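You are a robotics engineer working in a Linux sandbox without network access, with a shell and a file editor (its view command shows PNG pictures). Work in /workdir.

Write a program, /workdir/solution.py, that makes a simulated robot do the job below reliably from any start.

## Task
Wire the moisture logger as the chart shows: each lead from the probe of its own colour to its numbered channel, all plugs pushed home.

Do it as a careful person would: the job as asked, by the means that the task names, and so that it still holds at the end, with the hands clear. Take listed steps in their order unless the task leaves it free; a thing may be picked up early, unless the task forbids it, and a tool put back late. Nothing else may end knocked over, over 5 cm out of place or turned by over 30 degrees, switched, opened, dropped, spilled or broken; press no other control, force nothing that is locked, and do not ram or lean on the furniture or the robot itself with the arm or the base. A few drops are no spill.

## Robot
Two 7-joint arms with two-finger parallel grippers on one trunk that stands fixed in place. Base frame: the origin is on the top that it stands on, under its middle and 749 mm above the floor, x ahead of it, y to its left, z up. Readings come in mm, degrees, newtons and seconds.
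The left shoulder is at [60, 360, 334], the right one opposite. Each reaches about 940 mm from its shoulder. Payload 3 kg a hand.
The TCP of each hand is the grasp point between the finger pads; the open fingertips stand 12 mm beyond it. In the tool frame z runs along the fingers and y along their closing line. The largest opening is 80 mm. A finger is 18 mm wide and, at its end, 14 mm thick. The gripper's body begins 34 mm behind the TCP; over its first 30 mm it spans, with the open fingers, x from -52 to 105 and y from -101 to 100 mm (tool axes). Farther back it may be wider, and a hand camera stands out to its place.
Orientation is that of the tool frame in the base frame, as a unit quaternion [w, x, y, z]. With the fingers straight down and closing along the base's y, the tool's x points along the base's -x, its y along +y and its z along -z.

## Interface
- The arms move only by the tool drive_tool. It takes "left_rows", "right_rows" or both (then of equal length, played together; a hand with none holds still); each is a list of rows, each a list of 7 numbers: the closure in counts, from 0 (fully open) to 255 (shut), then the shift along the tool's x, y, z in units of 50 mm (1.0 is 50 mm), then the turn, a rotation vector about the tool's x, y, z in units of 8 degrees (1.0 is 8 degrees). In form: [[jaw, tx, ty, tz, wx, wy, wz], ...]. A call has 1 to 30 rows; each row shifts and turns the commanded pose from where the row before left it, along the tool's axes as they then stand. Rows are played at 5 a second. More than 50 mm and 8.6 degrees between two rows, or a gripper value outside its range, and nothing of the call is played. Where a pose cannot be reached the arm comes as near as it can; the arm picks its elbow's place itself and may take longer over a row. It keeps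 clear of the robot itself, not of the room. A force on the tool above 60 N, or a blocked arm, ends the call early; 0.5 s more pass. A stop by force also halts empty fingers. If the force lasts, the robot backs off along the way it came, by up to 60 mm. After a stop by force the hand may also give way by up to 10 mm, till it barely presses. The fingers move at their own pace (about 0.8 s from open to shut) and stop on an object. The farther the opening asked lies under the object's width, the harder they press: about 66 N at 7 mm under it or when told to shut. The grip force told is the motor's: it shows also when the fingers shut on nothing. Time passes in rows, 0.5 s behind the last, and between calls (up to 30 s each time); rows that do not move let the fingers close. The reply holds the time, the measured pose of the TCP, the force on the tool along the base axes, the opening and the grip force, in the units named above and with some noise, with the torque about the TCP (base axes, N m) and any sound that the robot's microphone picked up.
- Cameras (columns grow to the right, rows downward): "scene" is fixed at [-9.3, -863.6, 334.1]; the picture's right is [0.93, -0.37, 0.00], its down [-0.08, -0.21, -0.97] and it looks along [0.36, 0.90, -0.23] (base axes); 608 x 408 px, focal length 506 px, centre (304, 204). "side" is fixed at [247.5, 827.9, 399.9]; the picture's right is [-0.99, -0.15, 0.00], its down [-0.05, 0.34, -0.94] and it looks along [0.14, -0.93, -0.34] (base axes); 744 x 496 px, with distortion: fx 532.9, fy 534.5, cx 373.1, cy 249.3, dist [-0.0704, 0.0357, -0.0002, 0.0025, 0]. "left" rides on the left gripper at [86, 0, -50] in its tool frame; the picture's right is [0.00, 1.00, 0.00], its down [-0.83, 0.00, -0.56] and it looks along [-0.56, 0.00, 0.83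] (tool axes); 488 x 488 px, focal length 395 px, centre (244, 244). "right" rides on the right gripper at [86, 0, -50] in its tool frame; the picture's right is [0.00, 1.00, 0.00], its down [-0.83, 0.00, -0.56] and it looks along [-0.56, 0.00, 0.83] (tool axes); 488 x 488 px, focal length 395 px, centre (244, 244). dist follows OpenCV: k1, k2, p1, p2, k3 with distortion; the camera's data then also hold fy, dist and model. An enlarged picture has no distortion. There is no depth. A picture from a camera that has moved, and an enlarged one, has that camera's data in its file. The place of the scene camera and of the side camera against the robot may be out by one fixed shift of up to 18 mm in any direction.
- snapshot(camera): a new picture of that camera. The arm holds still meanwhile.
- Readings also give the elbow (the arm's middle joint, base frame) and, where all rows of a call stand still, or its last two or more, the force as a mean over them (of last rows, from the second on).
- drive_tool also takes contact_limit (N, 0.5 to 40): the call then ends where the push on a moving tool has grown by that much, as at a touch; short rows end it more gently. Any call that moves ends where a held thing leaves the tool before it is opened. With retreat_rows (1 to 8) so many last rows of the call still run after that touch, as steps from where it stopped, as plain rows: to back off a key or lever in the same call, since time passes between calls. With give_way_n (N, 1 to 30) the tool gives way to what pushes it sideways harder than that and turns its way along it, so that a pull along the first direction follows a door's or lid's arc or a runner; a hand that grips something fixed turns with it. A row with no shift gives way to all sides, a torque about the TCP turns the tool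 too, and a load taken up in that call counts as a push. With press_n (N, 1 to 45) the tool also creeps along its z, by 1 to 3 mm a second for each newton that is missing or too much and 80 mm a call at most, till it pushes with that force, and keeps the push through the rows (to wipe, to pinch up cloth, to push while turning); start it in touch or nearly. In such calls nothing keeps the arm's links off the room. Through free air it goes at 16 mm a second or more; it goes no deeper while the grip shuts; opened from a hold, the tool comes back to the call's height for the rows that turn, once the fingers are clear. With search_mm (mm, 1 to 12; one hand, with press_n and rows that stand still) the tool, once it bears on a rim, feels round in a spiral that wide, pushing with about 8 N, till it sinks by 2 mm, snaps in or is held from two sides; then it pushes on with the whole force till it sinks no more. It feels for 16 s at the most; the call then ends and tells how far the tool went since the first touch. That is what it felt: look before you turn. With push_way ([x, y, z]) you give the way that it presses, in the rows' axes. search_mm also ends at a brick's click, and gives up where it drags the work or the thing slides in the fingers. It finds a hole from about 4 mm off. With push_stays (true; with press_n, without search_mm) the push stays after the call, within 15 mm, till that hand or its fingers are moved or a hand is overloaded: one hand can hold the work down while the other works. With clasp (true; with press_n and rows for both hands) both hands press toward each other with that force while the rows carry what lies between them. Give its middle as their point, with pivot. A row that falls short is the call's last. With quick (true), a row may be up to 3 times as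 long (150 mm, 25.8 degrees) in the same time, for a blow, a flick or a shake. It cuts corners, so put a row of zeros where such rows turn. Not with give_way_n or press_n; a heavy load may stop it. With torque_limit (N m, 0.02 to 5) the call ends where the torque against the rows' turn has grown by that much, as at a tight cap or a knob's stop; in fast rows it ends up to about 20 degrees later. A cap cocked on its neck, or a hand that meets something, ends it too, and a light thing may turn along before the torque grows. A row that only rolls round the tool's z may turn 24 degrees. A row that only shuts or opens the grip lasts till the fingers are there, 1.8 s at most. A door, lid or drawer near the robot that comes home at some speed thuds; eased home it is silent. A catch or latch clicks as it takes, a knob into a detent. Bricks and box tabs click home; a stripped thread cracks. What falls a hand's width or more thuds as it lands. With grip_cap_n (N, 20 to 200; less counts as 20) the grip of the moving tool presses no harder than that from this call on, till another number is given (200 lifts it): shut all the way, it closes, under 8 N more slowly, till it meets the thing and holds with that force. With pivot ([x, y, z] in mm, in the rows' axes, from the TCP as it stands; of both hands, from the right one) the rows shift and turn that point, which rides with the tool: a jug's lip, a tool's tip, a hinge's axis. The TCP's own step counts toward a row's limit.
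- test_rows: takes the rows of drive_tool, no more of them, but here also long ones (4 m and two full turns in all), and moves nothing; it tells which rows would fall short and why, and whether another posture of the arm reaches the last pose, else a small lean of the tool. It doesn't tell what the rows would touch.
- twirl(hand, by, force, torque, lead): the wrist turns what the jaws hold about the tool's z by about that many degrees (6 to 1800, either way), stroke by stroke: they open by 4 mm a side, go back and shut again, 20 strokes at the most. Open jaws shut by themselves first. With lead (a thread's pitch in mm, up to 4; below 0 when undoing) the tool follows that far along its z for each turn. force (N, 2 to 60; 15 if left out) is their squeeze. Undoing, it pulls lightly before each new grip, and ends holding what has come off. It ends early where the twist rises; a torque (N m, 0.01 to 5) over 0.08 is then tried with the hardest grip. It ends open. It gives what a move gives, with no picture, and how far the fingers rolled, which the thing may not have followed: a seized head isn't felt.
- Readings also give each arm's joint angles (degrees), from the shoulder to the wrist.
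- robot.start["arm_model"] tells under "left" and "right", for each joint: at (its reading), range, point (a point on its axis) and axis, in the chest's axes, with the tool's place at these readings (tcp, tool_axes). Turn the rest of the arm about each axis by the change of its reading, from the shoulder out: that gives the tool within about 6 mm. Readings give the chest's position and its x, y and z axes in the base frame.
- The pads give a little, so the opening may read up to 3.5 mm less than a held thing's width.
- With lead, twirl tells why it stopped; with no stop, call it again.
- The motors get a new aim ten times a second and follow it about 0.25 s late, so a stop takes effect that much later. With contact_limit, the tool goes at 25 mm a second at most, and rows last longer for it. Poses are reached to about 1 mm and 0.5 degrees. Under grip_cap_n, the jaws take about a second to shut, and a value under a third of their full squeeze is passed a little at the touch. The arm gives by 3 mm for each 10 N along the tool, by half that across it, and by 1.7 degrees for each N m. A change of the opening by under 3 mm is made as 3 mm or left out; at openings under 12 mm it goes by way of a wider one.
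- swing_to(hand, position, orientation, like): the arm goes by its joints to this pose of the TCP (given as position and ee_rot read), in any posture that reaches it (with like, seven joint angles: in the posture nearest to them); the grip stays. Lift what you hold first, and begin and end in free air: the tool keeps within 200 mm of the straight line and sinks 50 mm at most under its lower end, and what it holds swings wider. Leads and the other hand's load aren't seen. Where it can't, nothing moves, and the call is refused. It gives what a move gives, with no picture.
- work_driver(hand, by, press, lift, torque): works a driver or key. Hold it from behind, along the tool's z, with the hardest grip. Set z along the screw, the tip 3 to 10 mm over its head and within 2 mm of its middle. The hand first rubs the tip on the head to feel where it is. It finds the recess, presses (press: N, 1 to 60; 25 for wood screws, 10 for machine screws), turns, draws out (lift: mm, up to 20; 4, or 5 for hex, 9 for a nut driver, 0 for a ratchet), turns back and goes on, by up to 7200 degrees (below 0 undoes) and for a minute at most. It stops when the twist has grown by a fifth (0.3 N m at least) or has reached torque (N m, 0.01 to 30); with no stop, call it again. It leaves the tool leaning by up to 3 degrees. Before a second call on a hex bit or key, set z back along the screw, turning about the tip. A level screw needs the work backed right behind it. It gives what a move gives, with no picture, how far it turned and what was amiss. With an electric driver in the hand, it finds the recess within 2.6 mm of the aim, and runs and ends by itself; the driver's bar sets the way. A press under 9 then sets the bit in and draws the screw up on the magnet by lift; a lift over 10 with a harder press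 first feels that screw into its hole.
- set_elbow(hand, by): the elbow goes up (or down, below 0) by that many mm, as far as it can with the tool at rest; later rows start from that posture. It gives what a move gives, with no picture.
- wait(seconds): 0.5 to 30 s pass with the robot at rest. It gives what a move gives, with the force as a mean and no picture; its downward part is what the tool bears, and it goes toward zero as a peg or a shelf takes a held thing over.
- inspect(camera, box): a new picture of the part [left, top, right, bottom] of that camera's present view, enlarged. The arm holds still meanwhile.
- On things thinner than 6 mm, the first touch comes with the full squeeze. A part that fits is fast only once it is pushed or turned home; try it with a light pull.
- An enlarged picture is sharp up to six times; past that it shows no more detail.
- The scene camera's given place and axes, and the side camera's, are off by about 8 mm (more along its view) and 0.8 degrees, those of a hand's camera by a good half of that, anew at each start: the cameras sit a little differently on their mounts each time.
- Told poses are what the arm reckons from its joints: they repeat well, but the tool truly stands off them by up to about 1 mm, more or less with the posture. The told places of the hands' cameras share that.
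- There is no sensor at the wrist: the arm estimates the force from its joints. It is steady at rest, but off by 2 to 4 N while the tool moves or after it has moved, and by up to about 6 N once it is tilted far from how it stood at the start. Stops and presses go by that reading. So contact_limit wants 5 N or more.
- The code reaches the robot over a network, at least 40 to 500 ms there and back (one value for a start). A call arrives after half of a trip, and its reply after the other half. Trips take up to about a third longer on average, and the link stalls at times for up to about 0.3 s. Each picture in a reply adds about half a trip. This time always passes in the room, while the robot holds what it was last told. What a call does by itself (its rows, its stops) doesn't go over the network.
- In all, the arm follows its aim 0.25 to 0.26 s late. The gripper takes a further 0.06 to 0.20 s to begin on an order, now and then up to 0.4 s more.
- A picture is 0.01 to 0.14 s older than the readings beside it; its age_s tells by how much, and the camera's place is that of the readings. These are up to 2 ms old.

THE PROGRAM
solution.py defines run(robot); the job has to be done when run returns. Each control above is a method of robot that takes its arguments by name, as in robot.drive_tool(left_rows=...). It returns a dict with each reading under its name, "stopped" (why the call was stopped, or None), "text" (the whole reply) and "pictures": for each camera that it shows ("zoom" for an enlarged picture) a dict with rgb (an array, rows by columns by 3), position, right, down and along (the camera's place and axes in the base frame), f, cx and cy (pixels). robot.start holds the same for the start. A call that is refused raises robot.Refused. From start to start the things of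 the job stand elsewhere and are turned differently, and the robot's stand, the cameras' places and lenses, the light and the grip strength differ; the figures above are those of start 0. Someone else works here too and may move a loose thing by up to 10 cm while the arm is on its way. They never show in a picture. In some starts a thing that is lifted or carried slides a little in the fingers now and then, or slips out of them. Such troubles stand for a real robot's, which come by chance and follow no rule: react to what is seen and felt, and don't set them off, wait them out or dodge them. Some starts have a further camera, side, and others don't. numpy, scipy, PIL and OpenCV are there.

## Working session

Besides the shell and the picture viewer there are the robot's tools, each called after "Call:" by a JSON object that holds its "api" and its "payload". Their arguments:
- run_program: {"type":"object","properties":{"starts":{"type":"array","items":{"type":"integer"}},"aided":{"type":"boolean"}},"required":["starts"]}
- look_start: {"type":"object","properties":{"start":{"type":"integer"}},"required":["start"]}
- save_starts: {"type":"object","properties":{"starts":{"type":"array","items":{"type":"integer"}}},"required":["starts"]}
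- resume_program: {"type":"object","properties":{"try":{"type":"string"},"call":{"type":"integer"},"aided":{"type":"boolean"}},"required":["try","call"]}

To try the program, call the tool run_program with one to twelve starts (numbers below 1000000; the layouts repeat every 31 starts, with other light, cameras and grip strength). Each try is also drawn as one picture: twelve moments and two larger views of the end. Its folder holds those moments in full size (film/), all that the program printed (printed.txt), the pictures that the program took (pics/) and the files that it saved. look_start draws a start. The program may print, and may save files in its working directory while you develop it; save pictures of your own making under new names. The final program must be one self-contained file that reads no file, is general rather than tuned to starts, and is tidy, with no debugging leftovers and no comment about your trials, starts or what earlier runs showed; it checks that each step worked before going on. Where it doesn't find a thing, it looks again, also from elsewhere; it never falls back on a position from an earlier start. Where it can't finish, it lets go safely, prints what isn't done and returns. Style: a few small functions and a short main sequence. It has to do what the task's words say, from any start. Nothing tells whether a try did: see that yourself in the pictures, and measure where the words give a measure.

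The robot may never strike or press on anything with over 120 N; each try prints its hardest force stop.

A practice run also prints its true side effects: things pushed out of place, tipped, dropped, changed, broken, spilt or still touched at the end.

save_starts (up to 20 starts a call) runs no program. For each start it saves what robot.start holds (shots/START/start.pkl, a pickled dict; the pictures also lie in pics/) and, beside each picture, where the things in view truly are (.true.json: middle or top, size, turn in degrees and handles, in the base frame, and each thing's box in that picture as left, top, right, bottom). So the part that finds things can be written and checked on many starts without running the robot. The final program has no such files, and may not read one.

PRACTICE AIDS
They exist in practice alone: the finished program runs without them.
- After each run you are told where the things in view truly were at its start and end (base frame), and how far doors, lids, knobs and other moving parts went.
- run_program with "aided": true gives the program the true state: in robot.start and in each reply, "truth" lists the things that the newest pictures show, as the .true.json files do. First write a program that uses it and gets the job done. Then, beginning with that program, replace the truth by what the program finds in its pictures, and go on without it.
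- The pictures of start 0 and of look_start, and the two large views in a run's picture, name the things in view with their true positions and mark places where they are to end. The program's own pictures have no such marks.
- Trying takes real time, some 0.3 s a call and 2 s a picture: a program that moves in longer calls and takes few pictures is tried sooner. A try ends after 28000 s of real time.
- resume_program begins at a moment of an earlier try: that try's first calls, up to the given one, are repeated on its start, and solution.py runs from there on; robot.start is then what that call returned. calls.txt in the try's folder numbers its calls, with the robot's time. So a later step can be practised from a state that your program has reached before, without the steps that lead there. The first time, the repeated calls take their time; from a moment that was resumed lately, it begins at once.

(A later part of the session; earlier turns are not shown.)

```bash
cd /workdir && cat src/a_base.py src/b_arm.py
```

```text
"""Wire the moisture logger: every lead from the probe of its colour to the channel on the chart.

Lengths are in mm and angles in degrees. Places are in the bench frame unless they are called base.
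"""
import itertools
from collections import namedtuple

import cv2
import numpy as np
from scipy import ndimage
from scipy.optimize import least_squares, linear_sum_assignment
from scipy.spatial.transform import Rotation

COLOURS = ("red", "yellow", "green", "blue", "white", "black")
WHITE, BLACK = 4, 5
# The log of each colour's red, green and blue against the table's.
TINTS = np.array([[0.3, -0.55, -0.5], [0.35, 0.25, -0.7], [-0.65, 0.2, -0.25],
                  [-0.7, -0.2, 0.4], [0.45, 0.55, 0.6], [-0.8, -0.7, -0.6]])
UP = np.array([0.0, 0.0, 1.0])

SOCKET_HEIGHT = 48.0
CHANNEL_PLACES = 120.0 - 48.0 * np.arange(6)
BARREL_RADIUS = 7.0
BARREL_HALF = 17.0
PIN_LENGTH = 30.0
CORD_LENGTH = 460.0

CAMERA_PLACE = np.array([86.4, 0.0, -50.5])
CAMERA_WAY = np.array([-0.5625, 0.0, 0.8268])
LOOK_DOWN = -34.0
TRAVEL_HEIGHT = 340.0


# ---------------------------------------------------------------- geometry

def heading(yaw):
    yaw = np.radians(yaw)
    return np.stack([np.cos(yaw), np.sin(yaw), 0 * yaw], -1)


def yaw_of(way):
    return np.degrees(np.arctan2(way[..., 1], way[..., 0]))


def wrap(angle, low=-180.0):
    return (angle - low) % 360.0 + low


def length(way):
    return np.linalg.norm(way, axis=-1)


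def grid(*ranges):
    return np.stack(np.meshgrid(*ranges, indexing="ij"), -1).squeeze().astype(float)


def disc(radius):
    steps = np.arange(-int(radius), int(radius) + 1)
    return (length(grid(steps, steps)) <= radius).astype(np.uint8)


def tool_axes(yaw, lean=0.0, flip=0.0):
    """Fingers down, leaning to point toward yaw. The camera is behind them, or ahead with a flip of 180."""
    return Rotation.from_euler("ZYZ", [yaw, 180.0 - lean, flip], degrees=True).as_matrix()


def viewpoint(target, distance, yaw, lean):
    """The tool pose at which the hand's camera has the target in the middle of its picture."""
    axes = tool_axes(yaw, lean)
    return target - axes @ (CAMERA_PLACE + distance * CAMERA_WAY), axes


class Bench:
    """The work's frame: on the table under the middle of the logger's face, x into it, y to the left."""

    def __init__(self, origin=(0, 0, 0), yaw=0.0):
        self.set(origin, yaw)

    def set(self, origin, yaw):
        self.origin, self.yaw = np.array(origin, float), yaw
        self.axes = np.array([heading(yaw), heading(yaw + 90), UP])

    def base(self, points):
        return self.origin + points @ self.axes

    def local(self, points):
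        return (points - self.origin) @ self.axes.T

    def on_robot(self, points):
        """Whether points are over the feet of the robot's arms or of its trunk."""
        x, y, _ = self.base(points).T
        return ((x < 162) & (abs(abs(y) - 360) < 98)) | ((x < 85) & (abs(y) < 60))


class View:
    """A hand camera's picture. The arm's mount is the camera's shift and turn from its told place."""

    def __init__(self, picture, arm):
        self.picture, self.arm, self.rgb = picture, arm, picture["rgb"]

    def camera(self):
        axes = np.array([self.picture[way] for way in ("right", "down", "along")]).T
        turn = Rotation.from_rotvec(self.arm.mount[3:], degrees=True).as_matrix()
        place = self.picture["position"] + axes @ self.arm.mount[:3]
        return self.arm.bench.local(place), self.arm.bench.axes @ axes @ turn

    def project(self, points):
        place, axes = self.camera()
        seen = (points - place) @ axes
        centre = np.array([self.picture["cx"], self.picture["cy"]]) - 0.5
        return seen[..., :2] / np.maximum(seen[..., 2:], 1.0) * self.picture["f"] + centre

    def sample(self, points):
        """The colours at a grid of points; NaN outside the picture and behind the open fingers."""
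        image = self.rgb.astype(np.float32)
        image[-160:, :145] = image[-160:, -145:] = np.nan
        pixels = np.clip(self.project(points), -9, 9999).astype(np.float32)
        return cv2.remap(image, pixels, None, cv2.INTER_LINEAR, borderValue=(np.nan,) * 3)


# ---------------------------------------------------------------- arms

class Arm:
    """One arm with its hand and camera. A pose is a place and the tool's axes as columns."""

    def __init__(self, robot, hand, bench):
        self.robot, self.hand, self.bench = robot, hand, bench
        self.side = 1 if hand == "left" else -1
        self.reply = robot.start
        self.mount = np.zeros(6)
        self.opening = 80.0
        self.parked = False
        self.other = None

    @property
    def shoulder(self):
        start = self.robot.start
        return self.bench.local(np.add(start["arm_model"][self.hand]["point"][0], start["chest position"]))

    @property
    def place(self):
        return self.bench.local(np.array(self.reply[f"{self.hand}_position"], float))

    @property
    def axes(self):
        return self.bench.axes @ Rotation.from_quat(np.roll(self.reply[f"{self.hand}_ee_rot"], -1)).as_matrix()

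    def holds(self, grip):
        return grip.widths[0] < self.reply[f"{self.hand}_grip_width"] < grip.widths[1]

    def posture(self, place, axes):
        """About how far the wrist is from the shoulder at this pose, and how the last joint stands."""
        x, y, z = (place - 207 * axes[:, 2] - self.shoulder) @ axes
        return np.hypot(np.hypot(x, y) - 88, z), wrap(-self.side * np.degrees(np.arctan2(y, -x)), -225)

    def strain(self, *poses):
        """0 where the arm goes through these poses with ease, over 1 where it can't."""
        stretch, roll = np.array([self.posture(*pose) for pose in poses]).T
        return max(0, (360 - stretch.min()) / 125, (stretch.max() - 620) / 75,
                   (abs(roll + 45).max() - 115) / 42, (np.ptp(roll) - 140) / 38)

    def rows(self, poses, step, turn_step=8.0):
        rows, place, axes = [], self.place, self.axes
        for goal, goal_axes in poses:
            turn = Rotation.from_matrix(axes.T @ goal_axes).as_rotvec(degrees=True)
            count = int(max(length(goal - place) / step, length(turn) / turn_step)) + 1
            for k in range(count):
                now = axes @ Rotation.from_rotvec(turn * k / count, degrees=True).as_matrix()
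                rows.append([*((goal - place) @ now / count / 50), *(turn / count / 8)])
            place, axes = goal, goal_axes
        return rows

    def command(self, rows):
        return {f"{self.hand}_rows": [[255 * (1 - self.opening / 80), *map(float, row)] for row in rows]}

    def drive(self, rows, **options):
        self.reply = self.robot.drive_tool(**self.command(rows), **options)
        return not self.reply["stopped"] and "out of reach" not in self.reply["text"]

    def move(self, *poses, step=45.0, **options):
        """Go through the poses in straight lines; tell whether the hand got to the last."""
        rows = self.rows(poses, step)
        return all(self.drive(rows[first:first + 30], **options) for first in range(0, len(rows), 30))

    def can_move(self, *poses):
        return "every row is in reach" in self.robot.test_rows(**self.command(self.rows(poses, 400, 90)))["text"]

    def set_fingers(self, opening, **options):
        self.opening = opening
        self.drive([np.zeros(6)], **options)

    def rise(self):
        """Go up to the height from which swings clear the work; if need be slowly, or off to one side."""
        outward = heading(yaw_of(self.place - self.shoulder))
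        for step, shift in ((45, 0), (15, 0), (15, 60), (15, -60)):
            if self.place[2] < TRAVEL_HEIGHT - 30:
                above = self.place + max(0, 130 - self.place[2]) * UP
                self.move((above, self.axes), (self.overhead(above + shift * outward), self.axes), step=step)
        return self.place[2] > 200

    def overhead(self, place):
        """The nearest place at the travel height that is within easy reach."""
        way = (place - self.shoulder) * [1, 1, 0]
        x, y, _ = self.shoulder + way * np.clip(length(way), 300, 640) / length(way)
        return np.array([x, y, max(place[2], TRAVEL_HEIGHT)])

    def swing(self, place, axes):
        """Go by the joints to a pose high over the place, with the elbow up."""
        place = self.overhead(place)
        bearing = wrap(yaw_of(place - self.shoulder) + self.bench.yaw)
        like = np.array([-self.side * bearing, 0, 0, 130, 0, 60, self.posture(place, axes)[1]])
        turn = np.roll(Rotation.from_matrix(self.bench.axes.T @ axes).as_quat(), 1)
        self.parked = False
        try:
            if self.rise():
                self.reply = self.robot.swing_to(hand=self.hand, position=self.bench.base(place).tolist(),
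                                                 orientation=turn.tolist(), like=like.tolist())
        except self.robot.Refused:
            return False
        return length(self.place - place) < 10

    def park(self):
        if not self.parked:
            place = self.shoulder + 350 * heading(self.side * 80) + 80 * UP
            self.parked = self.swing(place, tool_axes(self.side * 50, -10))

    def approach(self, place, axes):
        if self.other:
            self.other.park()
        return self.swing(place, axes)

    def look(self, place, axes):
        """A picture from this pose, or from as near to it as the arm gets."""
        if self.approach(place, axes) and length(place - self.place) > 30:
            self.move((place, axes))
        self.set_fingers(80.0)
        return View(self.robot.snapshot(camera=self.hand)["pictures"][self.hand], self)
```

```bash
cd /workdir && cat src/c_rig.py src/d_table.py
```

```text
# ---------------------------------------------------------------- logger, probes and chart

Socket = namedtuple("Socket", "colour y")


def find_probe_row(views):
    """A rough bench frame (base origin and yaw) from the row of the four gaudy probes, or None."""
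    points = grid(np.arange(-200, 1000, 3), np.arange(-800, 800, 3), 58)
    hues = ((0, 12, 0.55), (47, 13, 0.65), (138, 30, 0.4), (222, 20, 0.45))
    blobs = [[] for _ in hues]
    for view in views:
        rgb = np.nan_to_num(view.sample(view.arm.bench.local(points)))
        hue, saturation, value = cv2.split(cv2.cvtColor(rgb, cv2.COLOR_RGB2HSV))
        for found, (middle, spread, least) in zip(blobs, hues):
            mask = (abs(wrap(hue - middle)) < spread) & (saturation > least) & (value > 45)
            labels, count = ndimage.label(ndimage.distance_transform_edt(ndimage.binary_fill_holes(mask)) > 4)
            found += [points[labels == k + 1].mean(0) for k in range(count)]
    best, least_bend = None, 25.0
    for four in map(np.array, itertools.product(*blobs)):
        middle = four.mean(0)
        _, (_, bend, _), (way, _, _) = np.linalg.svd(four - middle)
        along = np.sort((four - middle) @ way)
        gaps = np.diff(along)
        if gaps.min() > 60 and 350 < gaps.max() < 520 and bend < least_bend:
            inward = np.cross(way, UP) * np.sign(np.cross(way, UP) @ middle)
            logger = middle + way * (along[gaps.argmax()] + gaps.max() / 2)
            best, least_bend = (logger - 16 * inward - 63 * UP, yaw_of(inward)), bend
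    return best


def find_holes(view, left, right, leeway, count):
    """The clearest holes in a stretch of the sockets' plane, from left to right, or None."""
    points = grid(0, np.arange(right, left, 0.5), SOCKET_HEIGHT + np.arange(-leeway - 7, leeway + 7, 0.5))
    shade = np.log(np.nan_to_num(view.sample(points)).sum(-1) + 20)
    ring = disc(10) - np.pad(disc(8), 2)
    contrast = cv2.erode(cv2.dilate(shade, disc(2)), ring, borderValue=0) - cv2.dilate(shade, disc(3))
    labels, found = ndimage.label(contrast > 0.25)
    blobs = [np.where(labels == k + 1, contrast - 0.25, 0) for k in range(found)]
    holes = [np.tensordot(blob, points, 2) / blob.sum() for blob in sorted(blobs, key=np.sum)[-count:]]
    return np.array(sorted(holes, key=lambda hole: -hole[1])) if found >= count else None


def sight_channels(view):
    """Where the logger's six sockets are in the picture, or None."""
    holes = find_holes(view, 165, -165, 30, 6)
    if holes is None or abs(np.diff(holes, 2, axis=0)).max() > 3:
        return None
    return view.project(holes)


def adjust(arms, sightings):
    """Fit the bench frame and both cameras' mounts to all sightings of the logger's sockets."""
    bench = arms[0].bench

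    def misfit(guess):
        bench.set(guess[:3], guess[3])
        arms[0].mount, arms[1].mount = guess[4:].reshape(2, 6)
        errors = [view.project(grid(0, CHANNEL_PLACES, SOCKET_HEIGHT)) - seen for view, seen in sightings]
        return np.append(errors, [arm.mount / [8, 8, 10, 1, 1, 1] for arm in arms])

    misfit(least_squares(misfit, np.r_[bench.origin, bench.yaw, arms[0].mount, arms[1].mount]).x)


def name_colours(samples):
    """Which colour each of six samples is, given that every colour occurs once."""
    tints = np.log(np.array(samples) + 8.0)
    return linear_sum_assignment(length((tints - tints.mean(0))[:, None] - (TINTS - TINTS.mean(0))) ** 2)[1]


def glyphs(shade):
    """The box and the size-free shape of every printed character in a grey picture."""
    ink = 1 - shade / cv2.morphologyEx(shade + 1, cv2.MORPH_CLOSE, disc(12))
    boxes = ndimage.find_objects(ndimage.label(ink > 0.35)[0])
    return [(box, cv2.resize(ink[box] / ink[box].max(), (12, 20), interpolation=cv2.INTER_AREA).ravel())
            for box in boxes if ink[box].shape[0] > 16 and 5 < ink[box].shape[1] < ink[box].shape[0]]


def read_chart(chart, logger):
    """For each colour the logger's socket that bears the number printed in that colour's row, or None."""
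    numbers = []
    for place in CHANNEL_PLACES:
        label = logger.sample(grid(0, place - np.arange(-14, 14, 0.6), SOCKET_HEIGHT + np.arange(37, 8, -0.6)))
        numbers += [shape for _, shape in glyphs(np.nan_to_num(label).mean(-1).T)]
    rgb = chart.rgb[::-1, ::-1].astype(np.float32)
    shade = rgb.mean(-1)
    labels, _ = ndimage.label(shade > 0.8 * np.median(shade[180:330, 150:340]))
    sheet = ndimage.binary_fill_holes(labels == np.bincount(labels[180:330, 150:340].ravel()).argmax())
    rows = []
    for (down, across), shape in glyphs(shade):
        row = (down.start + down.stop) // 2
        if sheet[down, across].all():
            left, right = np.flatnonzero(sheet[row])[[0, -1]]
            swatch = int(left + 0.085 * (right - left))
            if across.start > left + 0.8 * (right - left):
                rows.append((rgb[row - 4:row + 5, swatch - 4:swatch + 5].mean((0, 1)), shape))
    if len(rows) < 6 or len(numbers) != 6:
        return None
    swatches, shapes = map(np.array, zip(*rows[-6:]))
    unlikeness = 1 - np.corrcoef(shapes, numbers)[:6, 6:]
    chosen = linear_sum_assignment(unlikeness)
    dbg('chart', unlikeness[chosen].max(), np.sort(unlikeness.ravel())[6])
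    return dict(zip(name_colours(swatches), CHANNEL_PLACES[chosen[1]])) if unlikeness[chosen].max() < 0.35 else None


def locate_logger(arms):
    """Set the bench frame roughly, looking from ever more places until the probes are seen."""
    views = []
    for arm in arms:
        arm.move((arm.place * [1, 1, 0] + 420 * UP, arm.axes))
    for x, y, lean in ((380, 250, -25), (300, 220, -34), (560, 300, -34), (380, 550, -25)):
        for arm in sorted(arms, key=lambda arm: arm.side * arm.place[1]):
            views.append(arm.look(np.array([x, arm.side * y, 450.0]), tool_axes(0, lean)))
        row = find_probe_row(views)
        if row:
            arms[0].bench.set(*row)
            arms[0].other, arms[1].other = arms[1], arms[0]
            return True
    return False


def find_sockets(arms, distance):
    """Calibrate on the logger's sockets, then find the probes and read the chart: all twelve sockets, or None."""
    sightings, rows, charts = [], [], []
    for arm in arms:
        for nearer, yaw, lean in ((0, 0, 18), (10, -35, 12), (60, 0, 25), (50, 0, -8), (10, 35, 12)):
            view = arm.look(*viewpoint(SOCKET_HEIGHT * UP, distance - nearer, arm.side * yaw, lean))
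            seen = sight_channels(view)
            if seen is not None:
                sightings.append((view, seen))
                adjust(arms, sightings)
        dbg(arm.hand, len(sightings), arm.mount, arm.bench.origin, round(arm.bench.yaw, 1))
        if sum(view.arm is arm for view, _ in sightings) < 3:
            return None
        charts.append(arm.look(*viewpoint(np.array([190, 0, 215]), distance + 130, 0, 28)))
        rows.append(arm.look(*viewpoint(np.array([0, arm.side * 310, SOCKET_HEIGHT]), distance - 70, 0, 8)))
    probes = [find_holes(view, y + 140, y - 140, 4, 3) for view, y in zip(rows, (310, -310))]
    readings = (read_chart(chart, view) for chart in charts for view, _ in sightings)
    channels = next(filter(None, readings), None)
    if channels is None or any(holes is None for holes in probes):
        return None
    tops = [np.nanmean(view.sample(hole + grid(np.arange(12, 30), np.arange(-9, 10), 20)), (0, 1))
            / np.median(view.rgb[:150], (0, 1)) * 120 for view, holes in zip(rows, probes) for hole in holes]
    return ([Socket(colour, hole[1]) for colour, hole in zip(name_colours(tops), np.vstack(probes))]
            + [Socket(colour, y) for colour, y in channels.items()])


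# ---------------------------------------------------------------- leads on the table

FIELD = grid(np.arange(-460, 0), np.arange(-620, 620), 6)
Plug = namedtuple("Plug", "colour place yaw")


def patch(along, across):
    """Points to either side of a line, in its own frame."""
    return grid(np.array(along), np.union1d(across, np.negative(across))).reshape(-1, 2)


def read_map(layer, place, yaw, points):
    """The mean of a map of the field over a patch, for any number of places and yaws."""
    spots = (place[..., None, :] + points[:, :1] * heading(yaw)[..., None, :]
             + points[:, 1:] * heading(yaw + 90)[..., None, :] - FIELD[0, 0])
    return ndimage.map_coordinates(layer, [spots[..., 0], spots[..., 1]], order=1).mean(-1)


def tint_map(views, filled):
    """The field from above, each spot from the nearest camera, as tints against the table around it."""
    tints, nearest = np.zeros(FIELD.shape, np.float32), np.full(FIELD.shape[:2], np.inf)
    for view in views:
        rgb, rays = view.sample(FIELD), view.camera()[0] - FIELD
        raised = FIELD + rays * (SOCKET_HEIGHT - 6) / rays[..., 2:]
        rgb[(FIELD[..., 0] > -6) & (abs(FIELD[..., 1]) > 185)] = np.nan
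        for socket in filled:
            rgb[(raised[..., 0] > -48) & (abs(raised[..., 1] - socket.y) < 11)] = np.nan
        better = (length(rays) < nearest) & ~np.isnan(rgb[..., 0])
        if better[2::4, 2::4].any():
            coarse = rgb[2::4, 2::4]
            coarse = np.where(np.isnan(coarse), np.nanmedian(coarse, (0, 1)), coarse).astype(np.uint8)
            table = cv2.resize(cv2.medianBlur(coarse, 25), FIELD.shape[1::-1])
            tints[better] = np.log((rgb[better] + 4) / (table[better] + 4.0))
            nearest[better] = length(rays[better])
    return tints


def ramp(value, zero, one):
    return np.clip((value - zero) / (one - zero), 0, 1)


def colour_layers(tints):
    """For each colour a map, from 0 to 1, of how surely a spot shows it."""
    light = tints.mean(-1)
    hues = TINTS[:4] - TINTS[:4].mean(1, keepdims=True)
    gaudy = np.moveaxis(tints @ (hues.T / length(hues)), -1, 0)
    gaudy = ramp(gaudy / length(hues)[:, None, None], 0.33, 0.55) * (gaudy == gaudy.max(0))
    # Unlike a shadow, a black barrel is bluer than the wood; a black cord is narrow, but wider than a seam.
    barrel = ramp(light, 0, -0.2) * ramp(tints[..., 2] - tints[..., 0], 0.04, 0.12)
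    seamless = cv2.morphologyEx(light, cv2.MORPH_CLOSE, disc(1.5))
    cord = ramp(seamless - 1.5 * cv2.morphologyEx(np.minimum(seamless, 0), cv2.MORPH_BLACKHAT, disc(5)), -0.8, -1.2)
    plain = np.array([ramp(light, 0.12, 0.3), np.maximum(barrel, cord)])
    return np.concatenate([gaudy, plain * (1 - gaudy.max(0))], dtype=np.float32)


class Table:
    """What lies before the logger: the loose plugs, and maps of where leads are in the way."""
    BARREL = patch(range(-15, 16, 3), [0, 3, 6])
    BESIDE = np.vstack([patch(range(-15, 16, 3), [8.5]), patch([-22, -19, 19, 22], [6, 7])])
    PIN = patch(range(19, 45, 2), [0, 1])
    SLEEVE = patch(range(-24, -18), [0, 2])
    CORD = patch(range(-40, -28, 2), [0, 1])

    def __init__(self, views, filled):
        self.views = views
        self.layers = colour_layers(tint_map(views, filled))
        self.plugs = [plug for colour in range(6)
                      for plug in self.find_plugs(colour, 2 - sum(socket.colour == colour for socket in filled))]
        self.leads = (self.layers.max(0) > 0.7).astype(np.float32)
        self.other_plugs = np.zeros_like(self.layers)
        for plug, colour in itertools.product(self.plugs, range(6)):
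            for stretch, width in (([-11, 11], 13), ([-24, 44], 6)):
                ends = np.rint(plug.place + np.outer(stretch, heading(plug.yaw)) - FIELD[0, 0]).astype(int)
                if colour != plug.colour:
                    cv2.line(self.other_plugs[colour], *ends[:, 1::-1].tolist(), 1, width)

    def likeness(self, colour, place, yaw):
        parts = ((colour, self.BARREL, 1), (colour, self.BESIDE, -0.7), (colour, self.CORD, 0.2),
                 (WHITE, self.PIN, 0.25), (BLACK, self.SLEEVE, 0.3))
        return sum(weight * read_map(self.layers[layer], place, yaw, part) for layer, part, weight in parts)

    def best_fit(self, colour, places, yaws):
        scores = self.likeness(colour, places[:, None], yaws[None])
        k, j = np.unravel_index(scores.argmax(), scores.shape)
        return scores[k, j], Plug(colour, places[k], wrap(yaws[j]))

    def find_plugs(self, colour, count):
        """Up to so many plugs of a colour; a plug's place is the middle of its barrel, its yaw that of its pin."""
        places = FIELD[::3, ::3][cv2.blur(self.layers[colour], (11, 11))[::3, ::3] > 0.55]
        places = places[~self.views[0].arm.bench.on_robot(places)]
        for _ in range(count):
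            if len(places):
                score, plug = self.best_fit(colour, places, np.arange(0, 360, 12))
                for step in (1.0, 0.3):
                    steps = step * np.arange(-3, 4)
                    near = plug.place + grid(steps, steps, 0).reshape(-1, 3)
                    score, plug = self.best_fit(colour, near, plug.yaw + 2.5 * steps)
                places = places[length(places - plug.place) > 25]
                dbg_score(plug, score)
                if score > 1.0:
                    yield plug

    def trace_cord(self, plug):
        """Clearly seen spots of a plug's cord: how far from the plug, the place and the yaw toward the plug."""
        layer, place, yaw, unseen = self.layers[plug.colour], plug.place - 25 * heading(plug.yaw), plug.yaw, 0
        turns = np.arange(-40, 41, 4)
        for behind in range(30, 400, 5):
            scores = read_map(layer, place, yaw + turns, patch(range(-16, -3, 2), [0, 1, 2]))
            yaw = yaw + turns[np.argmax(scores - (turns / 60) ** 2)]
            place = place - 5 * heading(yaw)
            unseen = 0 if read_map(layer, place, yaw, patch([-5, 0, 5], [0, 1])) > 0.7 else unseen + 5
            if unseen > 80:
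                return
            if not unseen and behind >= 45 and behind % 15 == 0:
                yield behind, place, wrap(yaw)

    def free_spots(self, plug):
        """Places to lay a plug down, the roomiest and nearest first."""
        room = ndimage.distance_transform_edt(cv2.blur(self.leads * (self.layers[plug.colour] < 0.5), (4, 4)) < 0.6)
        spots, room = FIELD[::10, ::20].reshape(-1, 3), room[::10, ::20].ravel()
        away = length(spots - plug.place)
        cost = away / 8 + abs(spots[:, 1]) / 30 - np.minimum(room, 34)
        usable = (away > 45) & (room > 12) & (abs(spots[:, 0] + 230) < 110) & (abs(spots[:, 1]) < 450)
        return spots[usable][np.argsort(cost[usable])]
```

```bash
cd /workdir && cat src/e_plan.py src/f_act.py
```

```text
# ---------------------------------------------------------------- choosing a grip

Grip = namedtuple("Grip", "turns skew leans shifts tips opening widths squeeze cost")
FIRM = Grip([0], 0, [0, -16, 16], [-3, -9, 4], 0.0, 21, (11, 14.5), 200, 0)
BY_SIDES = Grip([0, 180], 18, [0, 16, 34], [0, -9], 0.0, 25, (10, 15), 40, 2)
BY_ENDS = Grip([90, -90], 18, [0, 18, 34], [0, -6], 9.5, 45, (29, 38), 40, 2.3)
BY_CORD = Grip([0], 0, [0], [0], 0.0, 15, (1.5, 6), 20, 3)

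Hold = namedtuple("Hold", "cost arm plug grip behind place yaw lean flip")
HAND_BODY = np.vstack([part.reshape(-1, 3) for part in (
    *(grid([-x, x], np.linspace(-101, 101, 15), z) for x, z in ((21, -34), (27, -50), (32, -90))),
    *(grid(x, [-18, 0, 18], z) for x, z in ((-52, -45), (-42, -45), (-32, -45), (50, -60), (74, -56), (95, -44))))])


def is_clear(pose, opening, bench, filled):
    """Whether the hand keeps off the table, the logger, the probes, the robot and the plugs that are in."""
    fingers = np.vstack([grid([-9, 9], [-opening / 2 - 14, opening / 2 + 14], 12),
                         grid([-13, 13], [-opening / 2 - 20, opening / 2 + 20], -25)]).reshape(-1, 3)
    points = pose[0] + np.vstack([HAND_BODY, fingers]) @ pose[1].T
    x, y, z = points.T
    plugged = (x > -65) & (abs(y[:, None] - [socket.y for socket in filled]) < 11).any(1)
    top = np.select([(x > -3) & (abs(y) < 155), (x > -3) & (abs(y) < 435), plugged, (x > -6) & (abs(y) < 435)],
                    [105.5, 71, 56, 35], -9)
    return (z > top).all() and z[:len(HAND_BODY)].min() > 16 and not bench.on_robot(points).any()


def pose_of(hold):
    return hold.place, tool_axes(hold.yaw, hold.lean, hold.flip)


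def carried(hold, place, turn):
    """The hand's pose once the plug's middle has been brought to a place and turned by so much."""
    shift = Rotation.from_euler("Z", turn, degrees=True).apply(hold.place - hold.plug.place)
    return place + shift, tool_axes(hold.yaw + turn, hold.lean, hold.flip)


def crowding(table, plug, grip, place, yaw):
    """0 where no lead is in the way of the fingers, 1 or more where they have no room."""
    sweep = patch(range(-10, 11, 2), np.arange(grip.widths[1] / 2 + 3, grip.opening / 2 + 15))
    in_the_way = read_map(table.other_plugs[plug.colour], place, yaw, sweep) / 0.03
    if grip is not BY_CORD:
        in_the_way += 4 * max(0, 0.9 - read_map(table.layers[plug.colour], plug.place, plug.yaw, table.BARREL))
    if grip is not BY_ENDS:
        cords = read_map(table.leads, place, yaw, sweep) / 0.04
        in_the_way += min(cords, 0.7) if grip is BY_SIDES else cords
    return in_the_way


def holds(table, plug, arms, filled, setbacks):
    """All the ways to take hold of a plug, or of its cord, that have room and are in reach."""
    spots = [(grip, 0, plug.place, plug.yaw) for grip in (FIRM, BY_SIDES, BY_ENDS)]
    for grip, behind, spot, way in spots + [(BY_CORD, *spot) for spot in table.trace_cord(plug)]:
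        for turn, skew, shift in itertools.product(grip.turns, {0, grip.skew}, grip.shifts):
            skew = np.clip(wrap(-2 * (way + turn)) / 2, -skew, skew)
            yaw = way + turn + skew
            place = (spot + shift * heading(yaw)) * [1, 1, 0]
            crowd = crowding(table, plug, grip, place, yaw)
            if crowd >= 1:
                continue
            cost = grip.cost + 1.5 * crowd + behind / 90 + abs(skew) / 20 + abs(shift - grip.shifts[0]) / 20
            for arm, lean, flip in itertools.product(arms, grip.leans, (0, 180)):
                axes = tool_axes(yaw, lean, flip)
                pose = place + (grip.tips + abs(axes[2]) @ [9, 0, 12]) * UP, axes
                strain = arm.strain(pose)
                if strain < 1 and is_clear(pose, grip.opening, arm.bench, filled):
                    failed = sum(1.5 + 3 * (old.arm is arm and old.flip == flip) for old in setbacks
                                 if old.grip is grip and length(old.place - pose[0]) < 35)
                    yield Hold(cost + strain + failed + abs(lean) / 80, arm, plug, grip, behind, pose[0], yaw, lean, flip)


def home_pose(hold, socket):
    return carried(hold, np.array([-BARREL_HALF, socket.y, SOCKET_HEIGHT - 1]), -hold.plug.yaw)


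def is_workable(hold, goal, filled):
    return hold.arm.strain(pose_of(hold), goal) < 1 and is_clear(goal, hold.grip.opening, hold.arm.bench, filled)


def is_handy(plug, socket, arms, filled):
    """Whether a plug that lay so could go straight into its socket."""
    for arm, lean, flip in itertools.product(arms, FIRM.leans, (0, 180)):
        hold = Hold(0, arm, plug, FIRM, 0, plug.place - 3 * heading(plug.yaw) + 8 * UP, plug.yaw, lean, flip)
        home = home_pose(hold, socket)
        if (arm.strain(pose_of(hold), home) < 0.7 and is_workable(hold, home, filled)
                and is_clear((hold.place + [15, 0, 0], pose_of(hold)[1]), FIRM.opening, arm.bench, filled)):
            return True
    return False


def resting_pose(table, hold, socket, filled):
    """Where to let go so that the plug comes to lie in a free and handy spot, or None."""
    arm, plug = hold.arm, hold.plug
    for spot in table.free_spots(plug)[:150]:
        if hold.behind > 100:
            turns = [wrap(yaw_of(plug.place - spot) - hold.yaw)]
        else:
            turns = [-plug.yaw / 2, 0]
        for turn in turns:
            goal, yaw = carried(hold, spot, turn), plug.yaw + turn
            if hold.behind > 100:
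                yaw = hold.yaw + turn
                goal = spot - hold.behind * heading(yaw) + (hold.place - spot) * UP, goal[1]
            slack = all(length(goal[0] - [-44, end.y, 0]) < CORD_LENGTH - hold.behind - 30
                        for end in filled if end.colour == plug.colour)
            if (slack and abs(turn) < 100 and is_workable(hold, goal, filled)
                    and is_handy(Plug(plug.colour, spot, wrap(yaw)), socket, (arm, arm.other), filled)):
                return goal
    return None


def socket_for(plug, plugs, empty):
    """A lead's left end goes into the left one of its sockets, so that its cord makes no loop."""
    mates = [mate for mate in plugs if mate.colour == plug.colour and mate is not plug]
    is_left = plug.place[1] > mates[0].place[1] if mates else plug.yaw > 0
    return (max if is_left else min)(socket for socket in empty if socket.colour == plug.colour)


def plans(table, plugs, arms, sockets, filled, setbacks):
    """Hold, goal pose and socket, the best first; plugs near the logger go before wired leads cover them."""
    options = []
    for plug in plugs:
        socket = socket_for(plug, table.plugs, [socket for socket in sockets if socket not in filled])
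        wait = min(-plug.place[0], 220) / 33 + 0.6 * (socket.y in CHANNEL_PLACES)
        for hold in holds(table, plug, arms, filled, setbacks):
            strain = hold.arm.strain(pose_of(hold), home_pose(hold, socket)) if hold.grip is FIRM else 0.3
            options.append((hold.cost + wait + strain, hold, socket))
    for _, hold, socket in sorted(options, key=lambda option: option[0]):
        goal = home_pose(hold, socket) if hold.grip is FIRM else resting_pose(table, hold, socket, filled)
        if goal and is_workable(hold, goal, filled):
            yield hold, goal, socket


# ---------------------------------------------------------------- handling

def raised(pose, height, x=0.0):
    """The pose at another height, and no nearer to the logger than x."""
    return np.array([min(pose[0][0], x), pose[0][1], height]), pose[1]


def shifted(pose, x=0.0, z=0.0):
    return pose[0] + [x, 0, z], pose[1]


def route(start, goal):
    """Low over the leads, and far enough from the logger to turn the hand."""
    return raised(start, 85), raised(start, 85, -125), raised(goal, 85, -125), raised(goal, 85), goal


def take(hold):
    """Lower the fingers until they touch, and shut them; tell whether they hold what they should."""
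    arm, pose = hold.arm, pose_of(hold)
    if not arm.move(raised(pose, 130), raised(pose, 95)):
        return False
    if arm.move(shifted(pose, z=12), step=20, contact_limit=9):
        arm.move(shifted(pose, z=-3), step=3, contact_limit=6)
    arm.set_fingers(0.0, grip_cap_n=hold.grip.squeeze)
    dbg('  took', arm.place - hold.place, arm.reply[f"{arm.hand}_grip_width"]); dbg_snap(arm)
    return arm.holds(hold.grip)


def let_go(arm, opening):
    arm.set_fingers(opening)
    arm.move(raised((arm.place, arm.axes), 110), step=20, contact_limit=12)


def lay_down(hold, pose):
    arm = hold.arm
    arrived = arm.move(*route((arm.place, arm.axes), shifted(pose, z=1)), contact_limit=12)
    if not arrived:
        arm.move(raised((arm.place, arm.axes), pose[0][2] + 1), step=10, contact_limit=6)
    dbg('  laid', arrived, arm.place - pose[0], arm.reply[f"{arm.hand}_grip_width"]); dbg_snap(arm)
    return arrived


def push(arm, **options):
    arm.drive(np.zeros((2, 6)), press_n=45, push_way=arm.axes[0].tolist(), **options)


def plug_in(hold, home):
    """Bring the held plug before its socket and push it home; put it back if that fails."""
    arm = hold.arm
    ready = shifted(home, x=-PIN_LENGTH - 9)
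    if arm.move(*route((arm.place, arm.axes), ready), contact_limit=12) and arm.holds(FIRM):
        arm.move(ready)
        dbg_snap(arm)
        push(arm, search_mm=7)
        dbg('  pushed', arm.place - home[0], 'snap' in arm.reply['text'], arm.reply[f"{arm.hand}_grip_width"]); dbg_snap(arm)
        if "snap" in arm.reply["text"]:
            return True
        arm.move((np.r_[ready[0][0], arm.place[1:]], arm.axes), step=10)
    if arm.holds(FIRM):
        lay_down(hold, pose_of(hold))
    return False


def carry_out(hold, goal, socket, filled):
    """Take the plug to its socket or its resting place; tell whether it got there."""
    arm, done = hold.arm, False
    if take(hold):
        goal = shifted(goal, z=arm.place[2] - hold.place[2])
        done = plug_in(hold, goal) if hold.grip is FIRM else lay_down(hold, goal)
    if done and hold.grip is FIRM:
        filled[socket] = arm, (arm.place, goal[1])
    let_go(arm, hold.grip.opening + 2)
    return done


def get_ready(hold, goal):
    """Bring the hand over the hold; tell whether the arm can go the whole way from there."""
    arm, pose = hold.arm, pose_of(hold)
    there = arm.approach(*pose)
    arm.opening = hold.grip.opening
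    return there and arm.can_move(raised(pose, 130), pose, *route(pose, goal))


def survey(arm, x):
    """Pictures of the whole field, by this arm if it reaches all the viewpoints."""
    for arm in (arm, arm.other):
        poses = [viewpoint(np.array([x, arm.side * y, 0]), 440, -90 * arm.side, lean)
                 for y, lean in ((-270, -18), (40, LOOK_DOWN), (370, LOOK_DOWN))]
        if arm.strain(*poses) < 1:
            break
    return [arm.look(*pose) for pose in poses]


def handle_one_plug(table, arms, sockets, filled, setbacks):
    """Look closely at the most pressing plug and move it on. Gives the arm that did, or None if there is none."""
    first = next(plans(table, table.plugs, arms, sockets, filled, setbacks), None)
    dbg_plan('plan', table, filled, first)
    if first is None:
        return None
    aim, arm = first[0], first[0].arm
    close = arm.look(*viewpoint(aim.place, 230, yaw_of(aim.place - arm.shoulder) - 45 * arm.side, LOOK_DOWN))
    table = Table(table.views + [close], filled)
    same = [plug for plug in table.plugs if plug.colour == aim.plug.colour and length(plug.place - aim.plug.place) < 30]
    for hold, goal, socket in itertools.islice(plans(table, same, arms, sockets, filled, setbacks), 3):
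        dbg_plan(' close', table, filled, (hold, goal, socket))
        if get_ready(hold, goal):
            if not carry_out(hold, goal, socket, filled):
                setbacks.append(hold)
            return hold.arm
        dbg('  NOT READY')
        setbacks.append(hold)
    setbacks.append(aim)
    return arm


def is_home(arm, pose):
    """Take hold of a plug that was put in and press it home once more; tell whether it is still there."""
    arm.approach(*pose)
    arm.opening = FIRM.opening + 2
    if not (arm.move(raised(pose, 130), raised(pose, 100)) and arm.move(pose, step=15, contact_limit=9)):
        return True
    arm.set_fingers(0.0, grip_cap_n=FIRM.squeeze)
    there = arm.holds(FIRM)
    if there:
        push(arm)
    dbg('check', pose[0][1].round(), there, arm.place - pose[0], 'snap' in arm.reply['text'])
    let_go(arm, FIRM.opening + 2)
    return there


def wire(arms, sockets):
    """Fill the sockets one by one and check them all at the end. Gives those that are filled."""
    filled, setbacks, arm, idle = {}, [], arms[0], 0
    for _ in range(70):
        table = Table(survey(arm, (-215, -130, -290)[idle // 2]), filled)
        worker = handle_one_plug(table, arms, sockets, filled, setbacks)
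        arm, idle = (worker, 0) if worker else (arm.other, idle + 1)
        if len(filled) == len(sockets):
            filled = {socket: seat for socket, seat in sorted(filled.items(), key=lambda item: item[1][0].side)
                      if is_home(*seat)}
        if len(filled) == len(sockets) or idle == 6:
            break
    return filled


def run(robot):
    bench = Bench()
    arms = [Arm(robot, "left", bench), Arm(robot, "right", bench)]
    sockets = locate_logger(arms) and (find_sockets(arms, 300) or find_sockets(arms, 330))
    if not sockets:
        print("Nothing is wired: the logger, the probes or the chart could not be made out.")
        return
    dbg([(COLOURS[c], round(y)) for c, y in sockets]); KEEP.update(bench=(bench.origin, bench.yaw), mounts={a.hand: a.mount for a in arms})
    filled = wire(arms, sockets)
    dbg_end(arms, sockets)
    for arm in arms:
        arm.park()
    for socket in sockets:
        if socket not in filled:
            print(f"Not done: the {COLOURS[socket.colour]} lead is not in its",
                  "channel." if socket.y in CHANNEL_PLACES else "probe.")
```

```bash
cd /workdir && cat dev/build.sh dev/harness.py dev/draw.py dev/hooks.py dev/log.sh dev/maps.py dev/end.py dev/show.py dev/t6.py dev/ed.py dev/layouts.py; ls runs; ls runs/*11* | head -50
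```

```text
#!/bin/sh
cd /workdir
cat src/*.py dev/harness.py dev/draw.py dev/hooks.py > solution.py
python3 -c "import solution"


# ---- development harness
import sys, pickle, time
_run = run
LOG = []
TAG = ['']
class _Spy:
    def __init__(s, robot): s._r = robot; s.start = robot.start; s.Refused = robot.Refused; s.n = 0; s.t = 0; s.truth = robot.start.get('truth'); s.f = open('trace.txt', 'w', buffering=1)
    def __getattr__(s, name):
        def call(**kw):
            s.n += 1
            who = '/'.join(f.f_code.co_name for f in _frames())
            try: r = getattr(s._r, name)(**kw)
            except s.Refused as e:
                print(s.n, name, who, 'REFUSED', e, file=s.f); raise
            s.t = r.get('t', s.t); s.truth = r.get('truth', s.truth)
            h = kw.get('hand') or ('left' if 'left_rows' in kw else 'right' if 'right_rows' in kw else None)
            extra = [l[:230] for l in r['text'].split('\n') if not l.startswith(('left_', 'right_', 'chest', 't:', 'left joints', 'right joints'))]
            for c in r['pictures'].values():
                LOG.append(dict(c, cam=kw.get('camera'), who=who, tag=TAG[0], truth=r.get('truth'), call=s.n)); extra = ['pic %d' % (len(LOG) - 1)]
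            st = ' '.join('%s=%s' % (k[:5], r[h + '_' + k]) for k in ('position', 'ft_force', 'grip_width', 'joint angles')).replace(', ', ',') if h and 't' in r else ''
            if name != 'wait': print(s.n, s.t, name, h, who, st, *extra, file=s.f)
            return r
        return call
def _frames():
    f = sys._getframe(2); out = []
    while f and f.f_code.co_name != 'run': out.append(f); f = f.f_back
    return out[::-1]
def dbg(*a):
    print('[%d %.0fs p%d]' % (SPY.n, SPY.t, len(LOG) - 1), *a)
def run(robot):
    global SPY
    real = sys.stdout; sys.stdout = open('out.txt', 'w', buffering=1); np.set_printoptions(precision=1, suppress=True, linewidth=200)
    SPY = _Spy(robot); t = time.time()
    try: _run(SPY)
    finally:
        print('real %.0f s, cpu %.0f s' % (time.time() - t, time.process_time()))
        for c in LOG: c['jpg'] = cv2.imencode('.jpg', c.pop('rgb'), [cv2.IMWRITE_JPEG_QUALITY, 97, cv2.IMWRITE_JPEG_SAMPLING_FACTOR, cv2.IMWRITE_JPEG_SAMPLING_FACTOR_444])[1]
        pickle.dump(dict(pics=LOG, **KEEP), open('log.pkl', 'wb')); sys.stdout = real
KEEP = {}
def draw_table(T, filled, scores, cords=False):
    im = np.ascontiguousarray(np.clip(tint_map(T.views, filled) * 130 + 128, 0, 255).astype(np.uint8)[::-1, ::-1, ::-1])
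    for p, s in scores:
        if s > 0.5:
            cv2.line(im, _px(p.place), _px(p.place + 47 * heading(p.yaw)), (255, 0, 255), 1); cv2.circle(im, _px(p.place), 2, (255, 0, 255), -1)
            cv2.putText(im, '%s%.2f' % ('rygbwk'[p.colour], s), _px(p.place + [-22, 15, 0]), 0, 0.4, (255, 255, 0), 1)
    for p in T.plugs if cords else []:
        for _, q, _ in T.trace_cord(p): cv2.circle(im, _px(q), 1, (255, 255, 0) if p.yaw > 0 else (255, 0, 255), -1)
    return im
def _px(p): return int(round(FIELD[-1, -1, 1] - p[1])), int(round(FIELD[-1, -1, 0] - p[0]))

SCORES = []
import os
def dbg_score(p, s): SCORES.append((p, s))
def dbg_snap(arm): arm.robot.snapshot(camera=arm.hand)
def dbg_plan(tag, table, filled, plan):
    im = draw_table(table, filled, SCORES[:]); SCORES.clear()
    KEEP.setdefault('tables', {})[SPY.n] = dict(views=[i for v in table.views for i, c in enumerate(LOG) if c['position'] is v.picture['position']], filled=[tuple(s) for s in filled])
    if plan:
        h, goal, s = plan
        name = [k for k in ('FIRM', 'BY_SIDES', 'BY_ENDS', 'BY_CORD') if globals()[k] is h.grip][0]
        dbg(tag, len(filled), len(table.plugs), COLOURS[h.plug.colour], '(%.0f,%.0f,%.0f)' % (*h.plug.place[:2], h.plug.yaw), name, h.behind or '', h.arm.hand, 'lean', h.lean, 'flip', h.flip, 'cost %.1f' % h.cost, '-> (%.0f,%.0f)' % tuple(goal[0][:2]), 'sock %.0f' % s.y)
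        for (p, A), col in ((pose_of(h), (0, 255, 255)), (goal, (0, 128, 255))):
            for k in (-1, 1):
                cv2.polylines(im, [np.array([_px(p + A[:, 0] * u + A[:, 1] * k * (h.grip.opening / 2 + v)) for u, v in ((-9, 0), (9, 0), (9, 14), (-9, 14))])], True, col, 1)
    else: dbg(tag, len(filled), len(table.plugs), None)
    cv2.imwrite('map_%04d.jpg' % SPY.n, im)
def dbg_end(arms, sockets):
    seen = {}
    for arm, y in ((arms[0], 310), (arms[0], 0), (arms[1], -310)):
        TAG[0] = 'end'; arm.look(*viewpoint(np.array([-45., y, 48]), 300, 0, -20))
        for t in SPY.truth or []:
            if 'plug' in t['name']: seen[tuple(t['centre'])] = t['name'][:3], arms[0].bench.local(np.array(t['centre'])).round().astype(int).tolist()
    dbg('END', str(sorted(seen.values(), key=lambda s: -s[1][1])).replace(' ', '').replace("'", ''))
#!/bin/sh
# compact log: one line per action
grep -v "\] plan.*sock" /workdir/runs/$1/out.txt | sed -E 's/^\[[0-9]+ [0-9]+s p[0-9]+\]   /@/; s/ +/ /g; s/\[ /[/g; s/ \]/]/g; s/ close//; s/lean //; s/flip //; s/cost //; s/BY_//' | tr '\n' '~' | sed 's/~@/ /g' | tr '~' '\n'
from lib import *
# maps.py scale RUN:call,call ...
ims=[];lab=[]
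for a in sys.argv[2:]:
    d,cs=a.split(':'); fs={int(f[-8:-4]):f for f in glob.glob(f'runs/{d}/map_*.jpg')}
    for c in cs.split(','):
        k=min(fs,key=lambda k:abs(k-int(c))); ims.append(cv2.imread(fs[k])[:420,70:-70]); lab.append(f'{d}:{k}')
montage(ims,2 if len(ims)>1 else 1,'v/a.png',float(sys.argv[1]),lab)
from lib import *
ims=[];lab=[]
for d in sys.argv[2:]:
    for c in load(d)['pics']:
        if c['tag']=='end': ims.append(up(c)[60:400]); lab.append(d)
montage(ims,3 if len(ims)<=12 else 6,'v/b.png',float(sys.argv[1]),lab)
from lib import *
L=load(sys.argv[1])['pics']
idx=list(range(len(L)))
if len(sys.argv)>4: idx=[i for i in eval(sys.argv[4]) if i<len(L)]
def im(c):
    i=c['rgb'][...,::-1]
    return i[::-1,::-1] if i.shape[0]==i.shape[1] else cv2.resize(i,(488,488*i.shape[0]//i.shape[1]))
montage([im(L[i]) for i in idx],int(sys.argv[2]),'v/a.png',float(sys.argv[3]),idx)
from lib import *
import time
from types import SimpleNamespace as NS
G=src(*sorted(glob.glob('src/*.py')),'dev/harness.py','dev/draw.py','dev/hooks.py'); G['SPY']=NS(n=0,t=0); G['dbg']=print; globals().update(G)
def setup(d):
    D=load(d); b=Bench(*D['bench']); robot=NS(start=pickle.load(open('shots/0/start.pkl','rb')))
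    arms=[Arm(robot,h,b) for h in('left','right')]; arms[0].other,arms[1].other=arms[1],arms[0]
    for a in arms: a.mount=D['mounts'][a.hand]
    return D,arms,[View(c,arms[c['cam']=='right']) for c in D['pics']]
SOCKETS=[Socket(c,y) for c,y in enumerate((400,310,220,-220,-310,-400))]+[Socket(c,y) for c,y in enumerate((72,-24,-72,120,24,-120))]
if __name__=='__main__':
  import os
  for d in sys.argv[1:]:
    D,arms,V=setup(d); T=Table([v for v in V if v.picture['tag'] in('top','first')],[]); t=time.time(); os.chdir('/tmp')
    next(plans(T,T.plugs,arms,SOCKETS,{},[])); print(d,time.time()-t)
    for p in T.plugs: dbg_plan('',T,[],next(plans(T,[p],arms,SOCKETS,{},[]),None))
    os.chdir('/workdir')
def ed(f,*pairs):
    s=open('/workdir/'+f).read()
    for a,b in zip(pairs[::2],pairs[1::2]):
        assert s.count(a)==1,(f,s.count(a),a)
        s=s.replace(a,b)
    open('/workdir/'+f,'w').write(s)
from lib import *
import json
globals().update(src('src/a_base.py'))
def layout(s):
    th={}
    for f in glob.glob(f'shots/{s}/pics/*.true.json'):
        for t in json.load(open(f))['things']:
            th[(t['name'],tuple(t.get('centre',t.get('top',[]))))]=t
    return list(th.values())
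if __name__=='__main__':
    for t in layout(0):
        if 'plug' not in t['name'] and 'lead' not in t['name']: print({k:v for k,v in t.items() if k!='box'})
    print([sum('plug' in t['name'] for t in layout(s)) for s in range(31)])
003_start0
004_start0
005_start0
006_start0
007_start0
008_start1
008_start10
008_start3
008_start5
009_start5
010_start5
011_start3
011_start5
runs/011_start3:
calls.txt
film
film.png
log.pkl
map_0086.jpg
map_0091.jpg
map_0118.jpg
map_0122.jpg
map_0146.jpg
map_0151.jpg
map_0175.jpg
map_0180.jpg
map_0207.jpg
map_0212.jpg
map_0236.jpg
map_0240.jpg
map_0266.jpg
map_0271.jpg
map_0295.jpg
map_0300.jpg
map_0327.jpg
map_0332.jpg
map_0359.jpg
map_0363.jpg
map_0389.jpg
map_0393.jpg
map_0420.jpg
map_0424.jpg
map_0426.jpg
map_0449.jpg
map_0453.jpg
map_0483.jpg
map_0488.jpg
map_0513.jpg
map_0516.jpg
map_0537.jpg
map_0541.jpg
map_0568.jpg
map_0572.jpg
map_0597.jpg
map_0601.jpg
map_0628.jpg
map_0633.jpg
map_0660.jpg
map_0663.jpg
map_0689.jpg
map_0693.jpg
map_0694.jpg
map_0717.jpg
```

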